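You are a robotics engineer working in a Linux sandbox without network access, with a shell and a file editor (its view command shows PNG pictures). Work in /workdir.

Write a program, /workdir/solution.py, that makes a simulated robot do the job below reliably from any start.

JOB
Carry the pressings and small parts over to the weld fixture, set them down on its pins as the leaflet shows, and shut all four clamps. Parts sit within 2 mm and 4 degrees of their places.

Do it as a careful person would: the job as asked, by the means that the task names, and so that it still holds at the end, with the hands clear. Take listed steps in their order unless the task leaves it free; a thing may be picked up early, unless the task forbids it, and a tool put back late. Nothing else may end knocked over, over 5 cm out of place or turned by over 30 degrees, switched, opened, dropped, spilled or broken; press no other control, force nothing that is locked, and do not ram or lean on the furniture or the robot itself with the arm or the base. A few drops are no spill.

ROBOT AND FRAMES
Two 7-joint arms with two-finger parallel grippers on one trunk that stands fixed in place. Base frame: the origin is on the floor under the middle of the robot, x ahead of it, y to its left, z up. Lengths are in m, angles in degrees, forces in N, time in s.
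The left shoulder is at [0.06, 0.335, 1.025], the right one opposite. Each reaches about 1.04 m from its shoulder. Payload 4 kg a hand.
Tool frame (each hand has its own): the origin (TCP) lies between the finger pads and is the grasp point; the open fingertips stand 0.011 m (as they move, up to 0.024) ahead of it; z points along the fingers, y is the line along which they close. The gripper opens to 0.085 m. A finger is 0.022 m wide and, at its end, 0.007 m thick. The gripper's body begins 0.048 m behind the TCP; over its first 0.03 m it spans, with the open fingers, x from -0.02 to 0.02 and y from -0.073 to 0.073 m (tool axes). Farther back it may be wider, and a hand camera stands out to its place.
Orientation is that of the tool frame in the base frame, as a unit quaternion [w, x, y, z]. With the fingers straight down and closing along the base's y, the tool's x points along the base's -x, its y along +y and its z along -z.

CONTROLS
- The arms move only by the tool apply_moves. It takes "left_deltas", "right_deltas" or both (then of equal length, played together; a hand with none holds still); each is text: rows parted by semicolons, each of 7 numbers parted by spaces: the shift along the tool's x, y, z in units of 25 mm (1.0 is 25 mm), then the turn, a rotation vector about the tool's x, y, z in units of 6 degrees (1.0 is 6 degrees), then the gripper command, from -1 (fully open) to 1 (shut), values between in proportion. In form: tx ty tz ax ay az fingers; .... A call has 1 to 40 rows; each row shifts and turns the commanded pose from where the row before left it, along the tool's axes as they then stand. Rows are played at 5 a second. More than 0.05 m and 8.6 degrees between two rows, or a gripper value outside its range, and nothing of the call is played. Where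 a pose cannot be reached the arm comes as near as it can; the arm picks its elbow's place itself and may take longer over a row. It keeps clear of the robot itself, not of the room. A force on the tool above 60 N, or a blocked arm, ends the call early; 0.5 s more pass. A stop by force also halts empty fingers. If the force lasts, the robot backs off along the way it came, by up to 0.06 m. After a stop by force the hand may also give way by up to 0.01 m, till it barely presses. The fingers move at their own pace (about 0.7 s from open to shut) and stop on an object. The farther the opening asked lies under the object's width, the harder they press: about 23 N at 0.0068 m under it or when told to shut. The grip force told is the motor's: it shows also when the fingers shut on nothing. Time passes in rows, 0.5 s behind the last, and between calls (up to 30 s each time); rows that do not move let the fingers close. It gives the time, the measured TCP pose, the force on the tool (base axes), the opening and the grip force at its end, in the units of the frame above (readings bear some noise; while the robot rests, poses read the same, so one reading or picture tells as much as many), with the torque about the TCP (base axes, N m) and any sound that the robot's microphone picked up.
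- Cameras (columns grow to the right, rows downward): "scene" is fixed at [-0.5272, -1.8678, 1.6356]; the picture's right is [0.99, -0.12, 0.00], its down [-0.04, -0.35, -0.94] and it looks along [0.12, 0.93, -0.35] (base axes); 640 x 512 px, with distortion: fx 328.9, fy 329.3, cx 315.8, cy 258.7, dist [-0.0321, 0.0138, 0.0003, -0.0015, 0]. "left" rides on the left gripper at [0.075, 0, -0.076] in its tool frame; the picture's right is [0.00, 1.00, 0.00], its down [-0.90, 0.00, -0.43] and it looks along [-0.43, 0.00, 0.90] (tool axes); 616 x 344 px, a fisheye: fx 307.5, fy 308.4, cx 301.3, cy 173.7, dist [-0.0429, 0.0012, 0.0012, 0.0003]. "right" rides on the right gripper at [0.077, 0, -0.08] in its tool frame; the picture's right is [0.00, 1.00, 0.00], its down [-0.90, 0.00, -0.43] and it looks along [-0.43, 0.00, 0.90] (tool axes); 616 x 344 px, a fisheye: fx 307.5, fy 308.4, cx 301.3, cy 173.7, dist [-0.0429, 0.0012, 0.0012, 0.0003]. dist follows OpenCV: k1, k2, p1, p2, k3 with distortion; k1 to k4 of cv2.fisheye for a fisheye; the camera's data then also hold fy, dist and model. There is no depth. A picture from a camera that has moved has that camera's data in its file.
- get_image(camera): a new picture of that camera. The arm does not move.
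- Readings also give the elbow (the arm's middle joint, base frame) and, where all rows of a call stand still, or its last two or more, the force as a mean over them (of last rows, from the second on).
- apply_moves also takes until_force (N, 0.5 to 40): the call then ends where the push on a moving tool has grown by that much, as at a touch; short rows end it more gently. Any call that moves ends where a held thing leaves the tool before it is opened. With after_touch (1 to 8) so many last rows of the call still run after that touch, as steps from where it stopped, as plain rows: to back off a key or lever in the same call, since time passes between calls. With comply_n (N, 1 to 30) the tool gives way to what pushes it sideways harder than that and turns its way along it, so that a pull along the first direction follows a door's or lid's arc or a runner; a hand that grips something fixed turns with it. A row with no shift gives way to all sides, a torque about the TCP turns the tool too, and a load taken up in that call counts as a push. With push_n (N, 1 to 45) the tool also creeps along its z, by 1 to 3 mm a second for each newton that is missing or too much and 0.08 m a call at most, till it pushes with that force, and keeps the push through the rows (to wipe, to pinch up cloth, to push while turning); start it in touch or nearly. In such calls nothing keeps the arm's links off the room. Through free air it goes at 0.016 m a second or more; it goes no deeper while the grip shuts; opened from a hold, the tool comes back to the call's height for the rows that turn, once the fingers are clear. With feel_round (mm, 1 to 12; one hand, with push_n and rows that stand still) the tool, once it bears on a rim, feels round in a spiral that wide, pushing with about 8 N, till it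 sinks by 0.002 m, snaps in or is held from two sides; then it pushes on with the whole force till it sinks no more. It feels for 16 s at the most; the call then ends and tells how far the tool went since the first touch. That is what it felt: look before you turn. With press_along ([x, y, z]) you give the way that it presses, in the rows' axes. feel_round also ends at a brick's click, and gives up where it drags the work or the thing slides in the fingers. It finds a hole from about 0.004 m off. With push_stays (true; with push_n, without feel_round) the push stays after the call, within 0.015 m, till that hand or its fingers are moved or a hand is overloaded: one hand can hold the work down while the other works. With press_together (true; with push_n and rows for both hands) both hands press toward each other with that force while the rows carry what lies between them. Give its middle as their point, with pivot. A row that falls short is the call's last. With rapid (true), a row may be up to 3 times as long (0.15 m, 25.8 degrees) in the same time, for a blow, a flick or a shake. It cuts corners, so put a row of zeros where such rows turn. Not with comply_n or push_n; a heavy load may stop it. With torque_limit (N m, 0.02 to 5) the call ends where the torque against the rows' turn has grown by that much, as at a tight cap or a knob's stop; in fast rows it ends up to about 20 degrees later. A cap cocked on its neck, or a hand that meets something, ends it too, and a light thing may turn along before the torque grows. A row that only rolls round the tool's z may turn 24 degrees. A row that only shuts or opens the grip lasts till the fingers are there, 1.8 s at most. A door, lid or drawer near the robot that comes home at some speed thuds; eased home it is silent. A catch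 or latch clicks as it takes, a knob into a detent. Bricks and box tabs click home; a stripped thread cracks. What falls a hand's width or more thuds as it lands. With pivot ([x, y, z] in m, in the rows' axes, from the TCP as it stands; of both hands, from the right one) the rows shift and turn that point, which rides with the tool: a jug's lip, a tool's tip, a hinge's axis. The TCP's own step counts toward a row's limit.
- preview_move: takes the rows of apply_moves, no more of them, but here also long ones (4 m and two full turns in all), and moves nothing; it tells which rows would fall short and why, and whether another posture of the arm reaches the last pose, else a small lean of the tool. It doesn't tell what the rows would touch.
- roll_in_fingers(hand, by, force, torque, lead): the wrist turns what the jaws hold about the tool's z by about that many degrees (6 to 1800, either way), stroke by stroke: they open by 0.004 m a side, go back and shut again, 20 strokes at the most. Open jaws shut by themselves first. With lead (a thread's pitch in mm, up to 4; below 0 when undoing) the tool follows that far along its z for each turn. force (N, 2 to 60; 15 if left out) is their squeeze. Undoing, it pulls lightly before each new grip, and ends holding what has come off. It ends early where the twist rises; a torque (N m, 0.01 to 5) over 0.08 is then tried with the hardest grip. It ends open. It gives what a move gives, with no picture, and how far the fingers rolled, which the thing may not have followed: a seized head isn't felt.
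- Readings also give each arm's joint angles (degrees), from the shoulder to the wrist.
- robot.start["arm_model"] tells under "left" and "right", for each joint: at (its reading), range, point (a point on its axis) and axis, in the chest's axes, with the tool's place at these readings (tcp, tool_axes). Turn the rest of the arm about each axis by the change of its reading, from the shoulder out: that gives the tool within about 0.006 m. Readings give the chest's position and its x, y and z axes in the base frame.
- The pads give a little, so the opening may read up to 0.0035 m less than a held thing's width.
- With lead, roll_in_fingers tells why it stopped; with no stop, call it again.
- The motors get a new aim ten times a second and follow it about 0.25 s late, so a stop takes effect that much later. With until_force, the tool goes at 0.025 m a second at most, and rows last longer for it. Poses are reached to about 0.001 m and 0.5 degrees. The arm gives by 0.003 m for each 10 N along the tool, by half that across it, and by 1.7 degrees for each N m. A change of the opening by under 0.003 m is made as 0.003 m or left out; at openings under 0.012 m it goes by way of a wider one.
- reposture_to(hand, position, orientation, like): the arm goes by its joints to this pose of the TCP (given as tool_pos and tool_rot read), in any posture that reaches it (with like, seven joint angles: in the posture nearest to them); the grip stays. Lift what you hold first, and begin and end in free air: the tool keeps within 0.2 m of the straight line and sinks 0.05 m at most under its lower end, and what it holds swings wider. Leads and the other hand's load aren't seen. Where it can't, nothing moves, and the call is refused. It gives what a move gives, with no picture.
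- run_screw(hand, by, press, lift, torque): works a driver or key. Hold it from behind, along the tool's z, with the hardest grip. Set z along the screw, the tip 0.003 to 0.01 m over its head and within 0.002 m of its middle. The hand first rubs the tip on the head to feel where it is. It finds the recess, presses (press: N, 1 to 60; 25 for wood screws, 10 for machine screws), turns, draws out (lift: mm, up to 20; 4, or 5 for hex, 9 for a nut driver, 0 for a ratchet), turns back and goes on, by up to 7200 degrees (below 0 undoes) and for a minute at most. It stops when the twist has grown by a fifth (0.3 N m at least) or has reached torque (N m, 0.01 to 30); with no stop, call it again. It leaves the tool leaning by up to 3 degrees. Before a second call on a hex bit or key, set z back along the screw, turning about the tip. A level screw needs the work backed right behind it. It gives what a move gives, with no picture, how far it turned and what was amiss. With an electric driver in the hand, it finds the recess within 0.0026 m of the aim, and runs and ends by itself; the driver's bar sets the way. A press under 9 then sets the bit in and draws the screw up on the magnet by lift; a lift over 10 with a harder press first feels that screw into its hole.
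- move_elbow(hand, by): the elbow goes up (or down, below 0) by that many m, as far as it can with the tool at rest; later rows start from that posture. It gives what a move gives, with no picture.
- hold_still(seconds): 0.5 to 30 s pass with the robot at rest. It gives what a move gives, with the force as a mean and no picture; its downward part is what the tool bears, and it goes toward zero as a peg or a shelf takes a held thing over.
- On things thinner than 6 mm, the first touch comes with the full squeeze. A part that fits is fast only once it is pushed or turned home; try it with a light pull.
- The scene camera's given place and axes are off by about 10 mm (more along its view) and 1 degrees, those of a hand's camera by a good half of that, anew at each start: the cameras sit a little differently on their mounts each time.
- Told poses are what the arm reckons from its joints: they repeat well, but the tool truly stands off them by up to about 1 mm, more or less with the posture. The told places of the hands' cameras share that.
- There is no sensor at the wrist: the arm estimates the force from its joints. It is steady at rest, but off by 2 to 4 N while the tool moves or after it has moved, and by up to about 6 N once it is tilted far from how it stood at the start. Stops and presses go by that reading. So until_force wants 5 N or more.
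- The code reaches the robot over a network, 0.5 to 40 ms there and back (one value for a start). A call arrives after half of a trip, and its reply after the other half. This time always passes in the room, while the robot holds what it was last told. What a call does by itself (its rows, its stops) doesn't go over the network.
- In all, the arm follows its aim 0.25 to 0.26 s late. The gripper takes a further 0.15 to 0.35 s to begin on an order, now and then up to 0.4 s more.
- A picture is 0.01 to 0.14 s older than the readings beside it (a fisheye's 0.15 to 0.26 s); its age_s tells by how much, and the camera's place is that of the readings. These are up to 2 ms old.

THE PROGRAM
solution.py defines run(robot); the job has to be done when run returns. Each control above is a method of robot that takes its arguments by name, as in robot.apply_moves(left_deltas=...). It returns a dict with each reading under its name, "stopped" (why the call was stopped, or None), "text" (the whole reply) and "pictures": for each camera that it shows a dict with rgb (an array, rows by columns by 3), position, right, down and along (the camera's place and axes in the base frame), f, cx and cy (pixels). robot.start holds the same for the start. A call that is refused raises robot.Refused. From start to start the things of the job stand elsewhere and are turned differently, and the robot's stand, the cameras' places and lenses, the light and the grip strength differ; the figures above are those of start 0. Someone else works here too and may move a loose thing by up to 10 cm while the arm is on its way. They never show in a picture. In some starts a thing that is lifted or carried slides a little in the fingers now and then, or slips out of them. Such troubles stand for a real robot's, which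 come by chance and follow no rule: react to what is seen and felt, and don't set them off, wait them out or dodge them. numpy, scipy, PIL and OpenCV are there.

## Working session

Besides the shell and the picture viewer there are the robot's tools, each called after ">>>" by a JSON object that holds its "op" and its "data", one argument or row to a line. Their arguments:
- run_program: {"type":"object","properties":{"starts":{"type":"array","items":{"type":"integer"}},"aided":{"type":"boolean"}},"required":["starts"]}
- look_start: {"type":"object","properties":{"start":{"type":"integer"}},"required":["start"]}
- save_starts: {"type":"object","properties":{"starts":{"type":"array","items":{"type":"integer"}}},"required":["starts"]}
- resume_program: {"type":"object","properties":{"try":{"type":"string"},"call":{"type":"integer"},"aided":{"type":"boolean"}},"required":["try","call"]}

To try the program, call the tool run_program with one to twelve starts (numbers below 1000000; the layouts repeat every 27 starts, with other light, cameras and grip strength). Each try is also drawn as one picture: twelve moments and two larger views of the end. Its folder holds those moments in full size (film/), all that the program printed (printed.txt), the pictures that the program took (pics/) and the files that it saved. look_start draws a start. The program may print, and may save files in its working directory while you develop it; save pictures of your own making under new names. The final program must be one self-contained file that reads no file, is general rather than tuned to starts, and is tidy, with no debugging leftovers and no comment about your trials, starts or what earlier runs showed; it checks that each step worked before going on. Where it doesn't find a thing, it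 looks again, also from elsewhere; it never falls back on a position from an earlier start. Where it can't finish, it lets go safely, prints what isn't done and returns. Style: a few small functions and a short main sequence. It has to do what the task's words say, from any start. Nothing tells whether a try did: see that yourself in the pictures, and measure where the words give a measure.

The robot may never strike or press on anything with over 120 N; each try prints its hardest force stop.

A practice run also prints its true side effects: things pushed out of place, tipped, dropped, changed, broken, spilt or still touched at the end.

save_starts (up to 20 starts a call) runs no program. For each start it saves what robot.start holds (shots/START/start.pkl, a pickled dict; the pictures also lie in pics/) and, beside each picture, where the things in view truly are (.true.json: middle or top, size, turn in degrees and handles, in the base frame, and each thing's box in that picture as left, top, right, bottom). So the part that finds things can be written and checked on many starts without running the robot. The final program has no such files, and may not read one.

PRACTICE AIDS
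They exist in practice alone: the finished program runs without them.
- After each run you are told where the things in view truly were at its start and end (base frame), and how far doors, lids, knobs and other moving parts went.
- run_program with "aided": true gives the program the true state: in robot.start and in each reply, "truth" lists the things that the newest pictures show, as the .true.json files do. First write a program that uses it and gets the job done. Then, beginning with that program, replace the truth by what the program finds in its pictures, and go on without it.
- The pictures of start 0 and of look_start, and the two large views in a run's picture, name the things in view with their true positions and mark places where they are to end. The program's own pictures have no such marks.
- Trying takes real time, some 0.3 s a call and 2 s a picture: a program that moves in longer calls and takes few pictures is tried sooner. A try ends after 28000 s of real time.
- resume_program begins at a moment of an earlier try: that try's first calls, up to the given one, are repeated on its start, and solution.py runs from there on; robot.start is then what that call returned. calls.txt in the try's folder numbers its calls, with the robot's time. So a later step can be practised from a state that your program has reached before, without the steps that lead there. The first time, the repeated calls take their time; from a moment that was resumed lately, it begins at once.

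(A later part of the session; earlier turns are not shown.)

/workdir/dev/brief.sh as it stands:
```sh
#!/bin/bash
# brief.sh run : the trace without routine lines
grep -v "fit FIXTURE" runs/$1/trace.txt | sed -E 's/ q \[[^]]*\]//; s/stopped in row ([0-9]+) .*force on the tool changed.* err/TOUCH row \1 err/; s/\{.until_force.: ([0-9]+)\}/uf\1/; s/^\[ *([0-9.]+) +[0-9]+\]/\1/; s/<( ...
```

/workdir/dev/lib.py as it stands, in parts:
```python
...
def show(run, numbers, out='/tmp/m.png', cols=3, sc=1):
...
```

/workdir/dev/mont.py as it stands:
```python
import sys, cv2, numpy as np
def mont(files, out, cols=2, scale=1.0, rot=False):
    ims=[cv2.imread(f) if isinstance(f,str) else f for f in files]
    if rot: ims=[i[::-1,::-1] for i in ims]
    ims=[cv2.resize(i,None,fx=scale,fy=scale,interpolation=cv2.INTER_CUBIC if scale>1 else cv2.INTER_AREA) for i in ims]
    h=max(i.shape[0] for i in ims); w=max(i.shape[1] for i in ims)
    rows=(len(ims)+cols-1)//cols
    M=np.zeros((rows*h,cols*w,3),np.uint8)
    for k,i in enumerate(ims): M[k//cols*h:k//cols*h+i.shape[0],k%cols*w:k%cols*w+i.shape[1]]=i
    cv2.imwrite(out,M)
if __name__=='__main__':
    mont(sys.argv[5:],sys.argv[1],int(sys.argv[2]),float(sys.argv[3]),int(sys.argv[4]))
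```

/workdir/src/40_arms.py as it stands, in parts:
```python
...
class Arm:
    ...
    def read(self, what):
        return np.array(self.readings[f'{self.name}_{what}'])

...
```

```bash
cd /workdir && dev/brief.sh 013_start18 | awk '$1>=190 && $1<=235' | cut -c1-260; cat dev/mock.py
```

```text
190.3 move climb<let_go 2 err [1.1 -0. 0. -0. 0. 0.2] F [1.4 0.2 0.2] w 31.2 at [-4. 70. 212.] 
190.3 fit TUBE refit<let_go q 0.64 moved [-0.3 0.2 0.1 -0. -0.1 0.] [-0.7 70.3 45.5] yaw 0.0 tilt 0.2 
190.3 PLAN crush tube [-151.1 -84.1 0.3] yaw -0.2 tilt 0.0 cost 5.1 left w 17.3 tilt 28 twist -17 11 to [0. -70. 48.5] yaw -30.0 tilt 0.0 out [-13. 22. 49.] [-13. 22. 49.]
195.3 move sweep<close_in 11 err [1. -0.8 -0.5 0. -0.2 0.1] F [-0.5 -0.3 -1.5] w 85.2 at [-166. -57. 212.] 
195.3 look #35 left close_in TRUE [-0.8 69.4 59.3] yaw 40.0 tilt 0; [-149.7 -82.6 13.3] yaw 26.0 tilt 0
195.3 fit TUBE refit<close_in q 0.22 moved [2.7 -1.9 0. 0. 0. -0.] [-151.4 -87.4 0.3] yaw -60.2 tilt 0.0 
197.1 move climb<close_in 1 err [0. -0. -0.1 0. 0. 0.] F [-0.9 0. -1.5] w 85.2 at [-166. -57. 212.] 
204.2 move sweep<park 27 err [-2.5 -0.2 0.6 0.1 -0.2 -0.3] F [-0.7 -0.3 2.] w 85.2 at [-437. 658. 319.] 
205.6 reposture left park<use True [-53 -14 -6 119 -4 56 6]
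210.9 move sweep<look_at 20 err [0.1 1. -1. -0. -0.3 0.3] F [2.3 -0.9 -0.6] w 85.2 at [-211. -57. 190.] 
210.9 look #36 right look_at<seek TRUE [-0.8 69.4 59.3] yaw 40.0 tilt 0; [-149.7 -82.6 13.3] yaw 26.0 tilt 0
216.1 move sweep<look_at 14 err [0.9 -0.6 1.9 -0. 0.1 -0.1] F [0.8 1.6 1.5] w 85.2 at [-188. -136. 188.] 
216.1 look #37 right look_at<seek TRUE [-0.8 69.4 59.3] yaw 40.0 tilt 0; [-149.7 -82.6 13.3] yaw 26.0 tilt 0
216.1 found crush tube [-150.9 -83. 0.3] yaw -2.1 tilt 0.0 0.7
216.1 PLAN crush tube [-150.9 -83. 0.3] yaw -2.1 tilt 0.0 cost 4.4 right w 17.3 tilt 20 twist -89 -15 to [0. -70. 45.5] yaw -0.0 tilt 0.0 out [-9. 17. 52.] [-9. 17. 52.]
224.3 move sweep<close_in 20 err [0.8 0.7 -0.2 -0. 0.2 -0.3] F [1.1 0.7 1.2] w 85.2 at [-162. -63. 212.] 
224.3 look #38 right close_in TRUE [-0.8 69.4 59.3] yaw 40.0 tilt 0; [-149.7 -82.6 13.3] yaw 26.0 tilt 0
224.3 fit TUBE refit<close_in q 1.00 moved [-0.3 0.9 0. 0. 0. 0.] [-150.2 -82.3 0.3] yaw -62.1 tilt 0.0 
226.9 move close_in 3 err [-0.2 -1. -0.1 -0.1 -0.3 0.1] F [1.6 -1.1 -0.4] w 31.6 at [-161. -60. 138.] 
226.9 look #39 right close_in TRUE [-0.8 69.4 59.3] yaw 40.0 tilt 0; [-149.7 -82.6 13.3] yaw 26.0 tilt 0
226.9 fit TUBE refit<close_in q 0.94 moved [0.2 0.1 0. 0. 0. 0.] [-150.1 -82.4 0.3] yaw -62.1 tilt 0.0 
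232.8 move pick_up 21 uf10 err [0.4 0.1 1.1 0.3 0.3 -0.] F [0.2 0.9 1.1] w 31.6 at [-152. -78. 40.] 
234.3 move grip<pick_up 1 err [0.3 0. 0.9 0.3 0.3 -0.] F [0.1 0.9 1.3] w 18.0 at [-152. -78. 40.] 
"""A crude kinematic stand-in for the robot, with a ray-cast picture: for testing the program's logic offline.
usage: mock.py start [fault ...]"""
import sys, os, pickle, glob, json
os.makedirs(f'/workdir/runs/mock{sys.argv[1]}', exist_ok=True); os.chdir(f'/workdir/runs/mock{sys.argv[1]}')
exec(open('/workdir/dev/lib.py').read()); exec(open('/workdir/dev/dbg.py').read())
S = int(sys.argv[1]); FAULTS = [f.split(':') for f in sys.argv[2:]]
start = pickle.load(open(f'/workdir/shots/{S}/start.pkl', 'rb')); F, TP = truth(S); K = {k.name: k for k in KINDS}
PIC = start['pictures']['left']; rng = np.random.default_rng(S)
u = np.stack(np.meshgrid(np.arange(616), np.arange(344)), -1); fl = (u - (PIC['cx'], PIC['cy'])) / (PIC['f'], PIC['fy']); be = an = np.linalg.norm(fl, axis=-1, keepdims=True) + 1e-9
for _ in range(6): an = be / np.polyval(np.r_[PIC['dist'][::-1], 1], an ** 2)
RAYS = np.concatenate([np.sin(an) * fl / be, np.cos(an)], -1).astype(np.float32)
COL = {'floor pressing': (60, 60, 62), 'cross member': (75, 75, 80), 'channel': (225, 225, 230), 'seat bracket': (225, 225, 230), 'crush tube': (200, 165, 70), 'weld nut': (200, 110, 60)}
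class Refused(Exception): pass
class Mock:
    Refused = Refused
    def __init__(s):
        s.tool = {h: tool_of(start, h) for h in ('left', 'right')}; s.w = {'left': 85., 'right': 85.}; s.clock = 0
        s.parts = [[K[k], P.copy(), None] for k, P in TP]; s.lev = dict.fromkeys(CLAMPS, 95.); s.holdlev = None; s.count = {}
        s.mount = {h: rng.normal(size=6) * [4, 4, 8, .4, .4, .4] for h in s.w}; s.start = s.readings()
    def readings(s):
        r = dict(clock=s.clock, stopped=None, text='')
        for h, T in s.tool.items():
            r.update({h + '_tool_pos': list(T[:3, 3] / 1000), h + '_tool_rot': list(np.roll(Rotation.from_matrix(T[:3, :3]).as_quat(), 1)), h + '_width': s.w[h] / 1000, h + '_contact_force': [0, 0, 0], h + '_joint angles': [0] * 7, h + '_elbow': [0, 0, 1.3]})
        return r
    def settle(s, p):
        kind, P = p[0], p[1]; L = inv(F) @ P
        for seat in kind.seats:
            if np.linalg.norm((L - seat)[:2, 3]) < 4 and L[2, 2] > .9: p[1] = F @ seat @ turn(z=heading(L[:3, 0])); return
        up = max((np.array(a, float) for a in [(0, 0, 1), (0, 0, -1), (1, 0, 0), (-1, 0, 0), (0, 1, 0), (0, -1, 0)]), key=lambda a: P[2, :3] @ a)
        if kind.name == 'crush tube' and abs(up[2]) < .5: up = P[2, :3] * (1, 1, 0); up /= np.linalg.norm(up)
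        w = P[:3, :3] @ up; ax = np.cross(w, (0, 0, 1)); c = put(P, kind.shape.corners.mean(0))
        P = shift(*c) @ turn(*np.degrees(ax * np.arcsin(min(1, np.linalg.norm(ax))) / (np.linalg.norm(ax) + 1e-9))) @ shift(*-c) @ P
        l = put(inv(F), c); z = 24 if len(kind.lies) > 3 and 320 < abs(l[1]) < 450 and abs(l[0]) < 90 else 0
        if -101 < l[0] < 91 and abs(l[1]) < 189: z = 44 if -50 < l[0] < 60 and abs(l[1]) < 140 and any(q[0].name == 'floor pressing' and q is not p and np.linalg.norm((q[1] - F)[:2, 3]) < 5 for q in s.parts) else 16
        p[1] = shift(z=BENCH + z - put(P, kind.shape.corners)[:, 2].min()) @ P
    def faults(s, h):
        for f in list(FAULTS):
            for p in s.parts:
                if f[1] not in p[0].name or f not in FAULTS: continue
                l = put(inv(F), p[1][:3, 3]); v = np.array([float(x) for x in f[2].split(',')] + [0] * 6)[:6]
                if f[0] == 'move' and p[2] is None and l[2] < 35 and np.linalg.norm(s.tool[h][:3, 3] - p[1][:3, 3]) < float(f[3]) and s.w[h] < 80:
                    p[1] = shift(*F[:3, :3] @ v[:3]) @ p[1] @ turn(*v[3:]); s.settle(p); FAULTS.remove(f); _say('FAULT', f)
                if f[0] in ('drop', 'slide') and p[2] is not None and (l[2] > 90 if f[3] == 'lift' else np.hypot(l[0], l[1]) < float(f[3])):
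                    c = p[0].shape.corners.mean(0); p[1] = shift(*F[:3, :3] @ v[:3]) @ p[1] @ shift(*c) @ turn(*v[3:]) @ shift(*-c); FAULTS.remove(f); _say('FAULT', f)
                    if f[0] == 'drop': p[2] = None; s.settle(p)
                    else: p[2] = (h, inv(s.tool[h]) @ p[1], p[2][2])
    def step(s, h, T, asked):
        s.tool[h] = T; s.clock += .2; held = [p for p in s.parts if p[2] and p[2][0] == h]
        for p in held:
            p[1] = T @ p[2][1]
            if asked > p[2][2] + 1: p[2] = None; s.settle(p)
        tip = put(T, (0, 0, 12))
        if s.holdlev and asked < 17: l = put(inv(F @ CLAMPS[s.holdlev]), tip); s.lev[s.holdlev] = np.clip(np.degrees(np.arctan2(-l[0], l[2])), 0, 95); s.w[h] = 17; return
        s.holdlev = None
        if not any(p[2] and p[2][0] == h for p in s.parts) and asked < s.w[h] - .5:
            for p in s.parts:
                q = put(inv(T) @ p[1], p[0].shape.skin); q = q[(abs(q[:, 0]) < 11) & (q[:, 2] < 23) & (q[:, 2] > -15) & (abs(q[:, 1]) < s.w[h] / 2)]
                if len(q) and np.ptp(q[:, 1]) > asked: p[2] = (h, shift(y=-(q[:, 1].max() + q[:, 1].min()) / 2) @ inv(T) @ p[1], np.ptp(q[:, 1]))
            for c, a in s.lev.items():
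                if asked < 17 and np.linalg.norm(put(F @ lever_pose(c, a), (0, 0, 70)) - tip) < 12: s.holdlev = c
        s.w[h] = max([asked] + [p[2][2] for p in s.parts if p[2] and p[2][0] == h]); s.faults(h)
    def apply_moves(s, left_deltas=None, right_deltas=None, **o):
        h = 'left' if left_deltas else 'right'; rows = np.array([r.split() for r in (left_deltas or right_deltas).split(';')], float); assert len(rows) <= 40
        for r in rows:
            assert np.linalg.norm(r[:3]) <= 2 and np.linalg.norm(r[3:6]) * 6 <= 8.6 and abs(r[6]) <= 1, r
            T = s.tool[h] @ nudge(r[:6] * (25, 25, 25, 6, 6, 6))
            if not 255 < Arm(None, h, start).stretch(T) < 735: _say('MOCK out of reach'); break
            s.step(h, T, (1 - r[6]) * 42.5)
        return s.readings()
    def reposture_to(s, hand, position, orientation, like):
        s.step(hand, tool_of({hand + '_tool_pos': position, hand + '_tool_rot': orientation}, hand), s.w[hand]); s.clock += 3; return s.readings()
    def hold_still(s, seconds): s.clock += seconds; return s.readings()
    def get_image(s, camera):
        told = s.tool[camera] @ CAMERA @ turn(z=90); cam = told @ nudge(s.mount[camera]); eye = cam[:3, 3]
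        R = RAYS @ cam[:3, :3].T.astype(np.float32); D = np.where(R[..., 2] < -.01, (BENCH - eye[2]) / np.minimum(R[..., 2], -.01), 1e4); im = np.full((344, 616, 3), 150.)
        v = View.__new__(View); v.focal, v.centre, v.dist = np.array([PIC['f'], PIC['fy']]), np.array([PIC['cx'], PIC['cy']]), np.array(PIC['dist'])
        items = [(x, F, (205, 200, 210) if k == 0 else (170, 80, 40) if 1 <= (k - 1) % 14 + 1 <= 3 and k < 29 else (110, 110, 105), None) for k, x in enumerate(FIXTURE.solids)] + [(x, F, (90, 110, 110), None) for x in RACKS.solids]
        items += [(x, F @ lever_pose(c, a), (200, 35, 30) if k == 0 else (190, 190, 190), None) for c, a in s.lev.items() for k, x in enumerate(LEVER.solids)]
        items += [(x, p[1], COL[p[0].name], p[0]) for p in s.parts for x in p[0].shape.solids]
        half, tip = s.w[camera] / 2, fingertip(s.w[camera]); items += [(box(11, (g * half, g * (half + 7)), (tip - 38, tip)), s.tool[camera], (30, 30, 30), None) for g in SIDES]
        for x, P, col, kind in items:
            loc = put(inv(cam) @ P, np.vstack([x.points] + [x.edges[:, 0] * t + x.edges[:, 1] * (1 - t) for t in (.25, .5, .75)])); px = v.pixels(loc)
            a, b = np.clip(px.min(0) - 4, 0, (616, 344)).astype(int), np.clip(px.max(0) + 5, 0, (616, 344)).astype(int)
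            if (b <= a).any() or (loc[:, 2] < -30).all(): continue
            w = slice(a[1], b[1]), slice(a[0], b[0]); r = R[w] @ P[:3, :3]; e = put(inv(P), eye); den = r @ x.planes[:, :3].T; t = -(x.planes[:, :3] @ e + x.planes[:, 3]) / np.where(abs(den) < 1e-9, 1e-9, den)
            ent = np.where(den < 0, t, -1e9); k = ent.argmax(-1); t0 = ent.max(-1); hit = (t0 < np.where(den >= 0, t, 1e9).min(-1)) & (t0 > 0) & (t0 < D[w])
            n = x.planes[:, :3] @ P[:3, :3].T; c = (.6 + .4 * n @ (.3, .2, .93))[k][..., None] * np.array(col)
            if kind:
                q = e + r * t0[..., None]
                for y, rad in {'floor pressing': [(70, 4.7), (-70, 4.7), (0, 8.7)], 'channel': [(70, 4.9), (-70, 4.9)], 'cross member': [(70, 4.8), (-70, 4.8), (25, 7.8), (-25, 7.8)]}.get(kind.name, [(0, 5.2)]): c[np.hypot(q[..., 0], q[..., 1] - y) < rad] = 15
            D[w][hit] = t0[hit]; im[w][hit] = c[hit]
        rgb = np.clip(cv2.GaussianBlur(im, (0, 0), .7) + rng.normal(size=im.shape) * 1.5, 0, 255).astype(np.uint8)
        return {'pictures': {camera: dict(PIC, rgb=rgb, position=list(told[:3, 3] / 1000), right=list(told[:3, 0]), down=list(told[:3, 1]), along=list(told[:3, 2]))}}
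m = Mock(); run(m)
bad = [(p[0].name, _loc(p[1])) for p in m.parts if not any(np.linalg.norm((inv(F) @ p[1] - x)[:3, 3]) < 2 and abs(wrap(heading((inv(F) @ p[1])[:3, 0]), p[0].period)) < max(4, 8 * (p[0].period == 15)) for x in p[0].seats)]
print('MOCK', S, 'clock %.0f' % m.clock, 'bad', bad, 'levers', np.round(list(m.lev.values())), 'unused faults', FAULTS)
```

```bash
cd /workdir && dev/brief.sh 013_start24 | awk '$1>=150 && $1<=250' | cut -c1-230; echo; dev/brief.sh 013_start6 | awk '$1>=140 && $1<=175' | cut -c1-230
```

```text
150.2 move pick_up 5 err [-0.5 -0. 0.9 -0.3 -0.1 -0.] F [0.5 -2.2 -2.8] w 30.9 at [-194. -266. 198.] 
150.2 look #25 left pick_up TRUE [-192.6 -273.7 176.6] yaw -83.0 tilt 0
150.2 fit CHANNEL see_in_hand<pick_up q 0.15 moved [-0.1 -0.3 -2.5 -1.1 0. -0.] [-193. -272.5 166.6] yaw -172.4 tilt 1.1 
150.2 fit CHANNEL see_in_hand<pick_up q 0.18 moved [-0.4 -0.3 -2.1 -0.9 0. -0.] [-192.6 -272.5 162.1] yaw -172.4 tilt 0.9 
150.2 fit CHANNEL see_in_hand<pick_up q 0.22 moved [-0.7 -0.2 -1.1 -0.6 0. 0.] [-192.4 -272.5 158.] yaw -172.4 tilt 0.6 
158.6 move put_back<pick_up 34 uf10 err [1.5 -0.5 -0.7 -0.2 -0. -0.] F [0.2 -0.2 -2.8] w 30.9 at [-194. -267. 31.] 
159.9 move grip<put_back 1 err [2.1 -0.4 -1.4 0.1 -0. -0.4] F [-0.2 -1.2 -1.3] w 45.9 at [-194. -267. 32.] 
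162.0 move climb<put_back 7 err [1.3 0.6 -0.9 -0. 0.1 -0.1] F [0.6 -1.1 -0.9] w 45.9 at [-195. -267. 201.] 
169.7 move sweep<park 34 err [-2.5 -1. -0.3 -0. -0.2 -0.2] F [-0.4 -1. 0.2] w 45.9 at [-439. 608. 319.] 
171.0 reposture left park<use True [-53 -14 -6 119 -4 55 6]
175.2 move sweep<look_at 18 err [0.1 -1.3 -0.5 -0.1 -0.4 0.3] F [-1.3 0. 0.4] w 85.3 at [-242. -229. 189.] 
175.2 look #26 right look_at<seek TRUE [-192.6 -274.7 7.6] yaw -82.0 tilt 0
180.0 move sweep<look_at 14 err [0.2 -0.4 -1. -0.2 0.3 0.] F [0.6 -0.5 -2.2] w 85.3 at [-245. -314. 189.] 
180.0 look #27 right look_at<seek TRUE [-192.6 -274.7 7.6] yaw -82.0 tilt 0
180.0 found channel [-194.6 -275.7 -0.4] yaw 8.4 tilt 0.0 0.55
180.0 PLAN channel [-194.6 -275.7 -0.4] yaw 8.4 tilt 0.0 cost 5.6 left w 31 tilt 36 twist -33 -72 to [0. 0. 44.] yaw 180.0 tilt 0.0 out [0. 0. 0.] [0. 0. 0.]
186.2 move sweep<park 14 err [-0.6 0.1 0.8 -0. 0.2 0.1] F [-0.6 0.6 0.3] w 85.3 at [-433. -471. 319.] 
194.3 reposture right park<use True [11 -22 37 120 21 59 -24]
201.6 move sweep<close_in 34 err [0.6 4.2 1. -0.2 -0.2 0.4] F [-0.5 -1.7 -1.3] w 84.7 at [-200. -270. 199.] 
201.6 look #28 left close_in TRUE [-192.6 -274.7 7.6] yaw -82.0 tilt 0
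201.6 fit CHANNEL refit<close_in q 0.70 moved [-1.7 -2.6 0. 0. 0. -0.4] [-193.3 -272.9 -0.4] yaw -172.0 tilt 0.0 
204.2 move close_in 5 err [-0.3 0.3 0. 0.1 -0. -0.2] F [-0.6 -0.5 -1.5] w 45.9 at [-195. -266. 74.] 
204.2 look #29 left close_in TRUE [-192.6 -274.7 7.6] yaw -82.0 tilt 0
204.2 fit CHANNEL refit<close_in q 0.45 moved [0.6 0.8 0. 0. 0. 0.2] [-193.8 -273.8 -0.4] yaw -171.8 tilt 0.0 
207.8 move pick_up 10 uf10 err [0.4 0.4 0.2 -0.1 -0.2 0.1] F [0.7 -1.3 -0.1] w 45.9 at [-195. -267. 29.] 
209.4 move grip<pick_up 1 err [0.5 -0.1 -0.3 -0.1 0.4 0.2] F [0.9 -1.8 0.] w 30.9 at [-195. -267. 30.] 
211.8 move pick_up 9 uf20 err [0.3 -0.2 0.9 -0.1 0.3 0.1] F [0.4 -1. -2.8] w 30.9 at [-194. -268. 74.] 
213.3 move pick_up 5 err [-1. 0.2 0.6 -0.1 0.2 0.1] F [-0.1 -0.7 -2.7] w 30.9 at [-195. -266. 198.] 
213.3 look #30 left pick_up TRUE [-193.6 -274.7 176.6] yaw -82.0 tilt 0
213.3 fit CHANNEL see_in_hand<pick_up q 0.22 moved [0.9 -0. 2.3 0.7 -0. -0.] [-194.5 -273.9 171.8] yaw -171.9 tilt 1.0 
213.3 fit CHANNEL see_in_hand<pick_up q 0.18 moved [-0.5 -0.4 -2.3 -1. 0. -0.] [-193.3 -273.3 162.1] yaw -171.9 tilt 0.7 
213.3 fit CHANNEL see_in_hand<pick_up q 0.22 moved [-0.7 -0.3 -1.3 -0.7 0. 0.] [-193. -273.4 158.1] yaw -171.9 tilt 0.4 
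221.7 move put_back<pick_up 34 uf10 err [0.1 -0.6 -1.5 -0. -0.1 0.1] F [0.3 -1.8 -2.9] w 30.9 at [-194. -266. 31.] 
222.8 move grip<put_back 1 err [1. -0.6 -1.3 0. -0.3 0.1] F [-0.1 -1.7 -1.8] w 45.9 at [-194. -267. 31.] 
224.7 move climb<put_back 7 err [1.1 0.6 -0.6 -0. -0.2 0.2] F [0.5 -1.4 -0.3] w 45.9 at [-195. -267. 200.] 
232.2 move sweep<park 34 err [0.5 -0.9 -1.4 -0.2 0.1 0.1] F [-0.5 -1.2 -1.3] w 45.9 at [-437. 609. 321.] 
233.1 reposture left park<use True [-53 -14 -6 119 -4 55 7]
237.4 move sweep<look_at 18 err [1.1 0.1 -0.9 -0.2 0.1 0.1] F [-2.8 -1.1 0.8] w 85.3 at [-243. -231. 190.] 
237.4 look #31 right look_at<seek TRUE [-192.6 -274.7 7.6] yaw -82.0 tilt 0
242.9 move sweep<look_at 14 err [-0.7 -0.8 1.3 0.1 0.3 0.3] F [-0.9 -2.5 -1.3] w 85.3 at [-245. -314. 187.] 
242.9 look #32 right look_at<seek TRUE [-192.6 -274.7 7.6] yaw -82.0 tilt 0
242.9 found channel [-194.6 -275.6 -0.4] yaw 8.6 tilt 0.0 0.58
242.9 PLAN channel [-194.6 -275.6 -0.4] yaw 8.6 tilt 0.0 cost 5.6 left w 31 tilt 36 twist -33 -72 to [0. 0. 44.] yaw 180.0 tilt 0.0 out [0. 0. 0.] [0. 0. 0.]
249.9 move sweep<park 14 err [1.4 0.3 -0.9 -0.1 0.3 -0.5] F [-0.1 -0.1 0.1] w 85.3 at [-433. -472. 321.] 

140.4 move grip<pick_up 1 err [-0.1 0.3 -0.4 -0.3 -0. -0.1] F [2.7 1.3 3.3] w 30.8 at [-187. -210. 30.] 
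142.7 move pick_up 9 uf20 err [-0.4 -0.5 -0.2 -0.2 -0.1 -0.1] F [1.1 0.7 -1.1] w 30.8 at [-186. -210. 75.] 
144.2 move pick_up 5 err [-1.3 -0.3 0.1 -0.3 -0.2 -0.1] F [3.2 -0.9 -1.8] w 30.8 at [-187. -209. 199.] 
144.2 look #26 left pick_up TRUE [-184.2 -216.8 178.] yaw 110.0 tilt 0
144.2 fit CHANNEL see_in_hand<pick_up q 0.18 moved [-0.3 1. -1.4 -0. -0. -0.] [-183.8 -216.6 168.6] yaw -160.1 tilt 0.2 
144.2 fit CHANNEL see_in_hand<pick_up q 0.11 moved [-0.3 0.5 -1.5 -0.2 0. -0.] [-184. -216.1 163.4] yaw -160.1 tilt 0.3 
144.2 fit CHANNEL see_in_hand<pick_up q 0.19 moved [-0.5 -0. -1.7 -0.3 0. 0.] [-184. -215.6 158.2] yaw -160.1 tilt 0.5 
152.8 move put_back<pick_up 34 uf10 err [1.3 0.1 0.4 0.3 0.1 -0.1] F [1.5 -0.9 1.] w 30.8 at [-186. -211. 30.] 
154.0 move grip<put_back 1 err [1.6 -1. 0.8 0.3 0.1 -0.1] F [0.9 -0.9 -0.2] w 45.8 at [-185. -211. 30.] 
156.0 move climb<put_back 7 err [0.7 0.1 0.7 0.5 0. -0.2] F [1.8 0.7 0.9] w 45.8 at [-187. -211. 199.] 
162.8 move sweep<park 31 err [-4. -1. -1.7 -0.1 0.3 -0.2] F [0.4 1.4 -1.6] w 45.8 at [-441. 606. 320.] 
163.8 reposture left park<use True [-53 -15 -6 120 -4 55 7]
168.3 move sweep<look_at 20 err [-1.1 0.3 -0.1 -0.2 -0.1 -0.] F [-1.2 -0.4 1.9] w 85.1 at [-240. -180. 188.] 
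168.3 look #27 right look_at<seek TRUE [-182.2 -218.8 8.] yaw 110.0 tilt 0
173.8 move sweep<look_at 14 err [-0.1 0.3 0.8 -0.1 0.1 -0.4] F [2. 0.5 4.1] w 85.1 at [-229. -264. 188.] 
173.8 look #28 right look_at<seek TRUE [-182.2 -218.8 8.] yaw 110.0 tilt 0
173.8 found channel [-183.6 -219.2 -0.] yaw 20.3 tilt 0.0 0.69
173.8 PLAN channel [-183.6 -219.2 -0.] yaw 20.3 tilt 0.0 cost 5.3 right w 31 tilt 20 twist -89 76 to [0. -0. 44.] yaw 0.0 tilt 0.0 out [0. 0. 0.] [0. 0. 0.]
```

```bash
cd /workdir && cat > /tmp/s.py <<'E'
exec(open('/workdir/dev/lib.py').read())
ims=[]
for run,ns in (('013_start24',[25,29]),('013_start6',[26]),('013_start18',[35])):
    show(run,ns,'/tmp/m_%s.png'%run,cols=1,sc=1.4)
    ims.append(cv2.imread('/tmp/m_%s.png'%run))
a=ims[0]; b=np.vstack(ims[1:]); cv2.imwrite('/tmp/m.png',np.hstack([a,b[:a.shape[0]]]))
E
python3 /tmp/s.py
```

```text
(no output)
```

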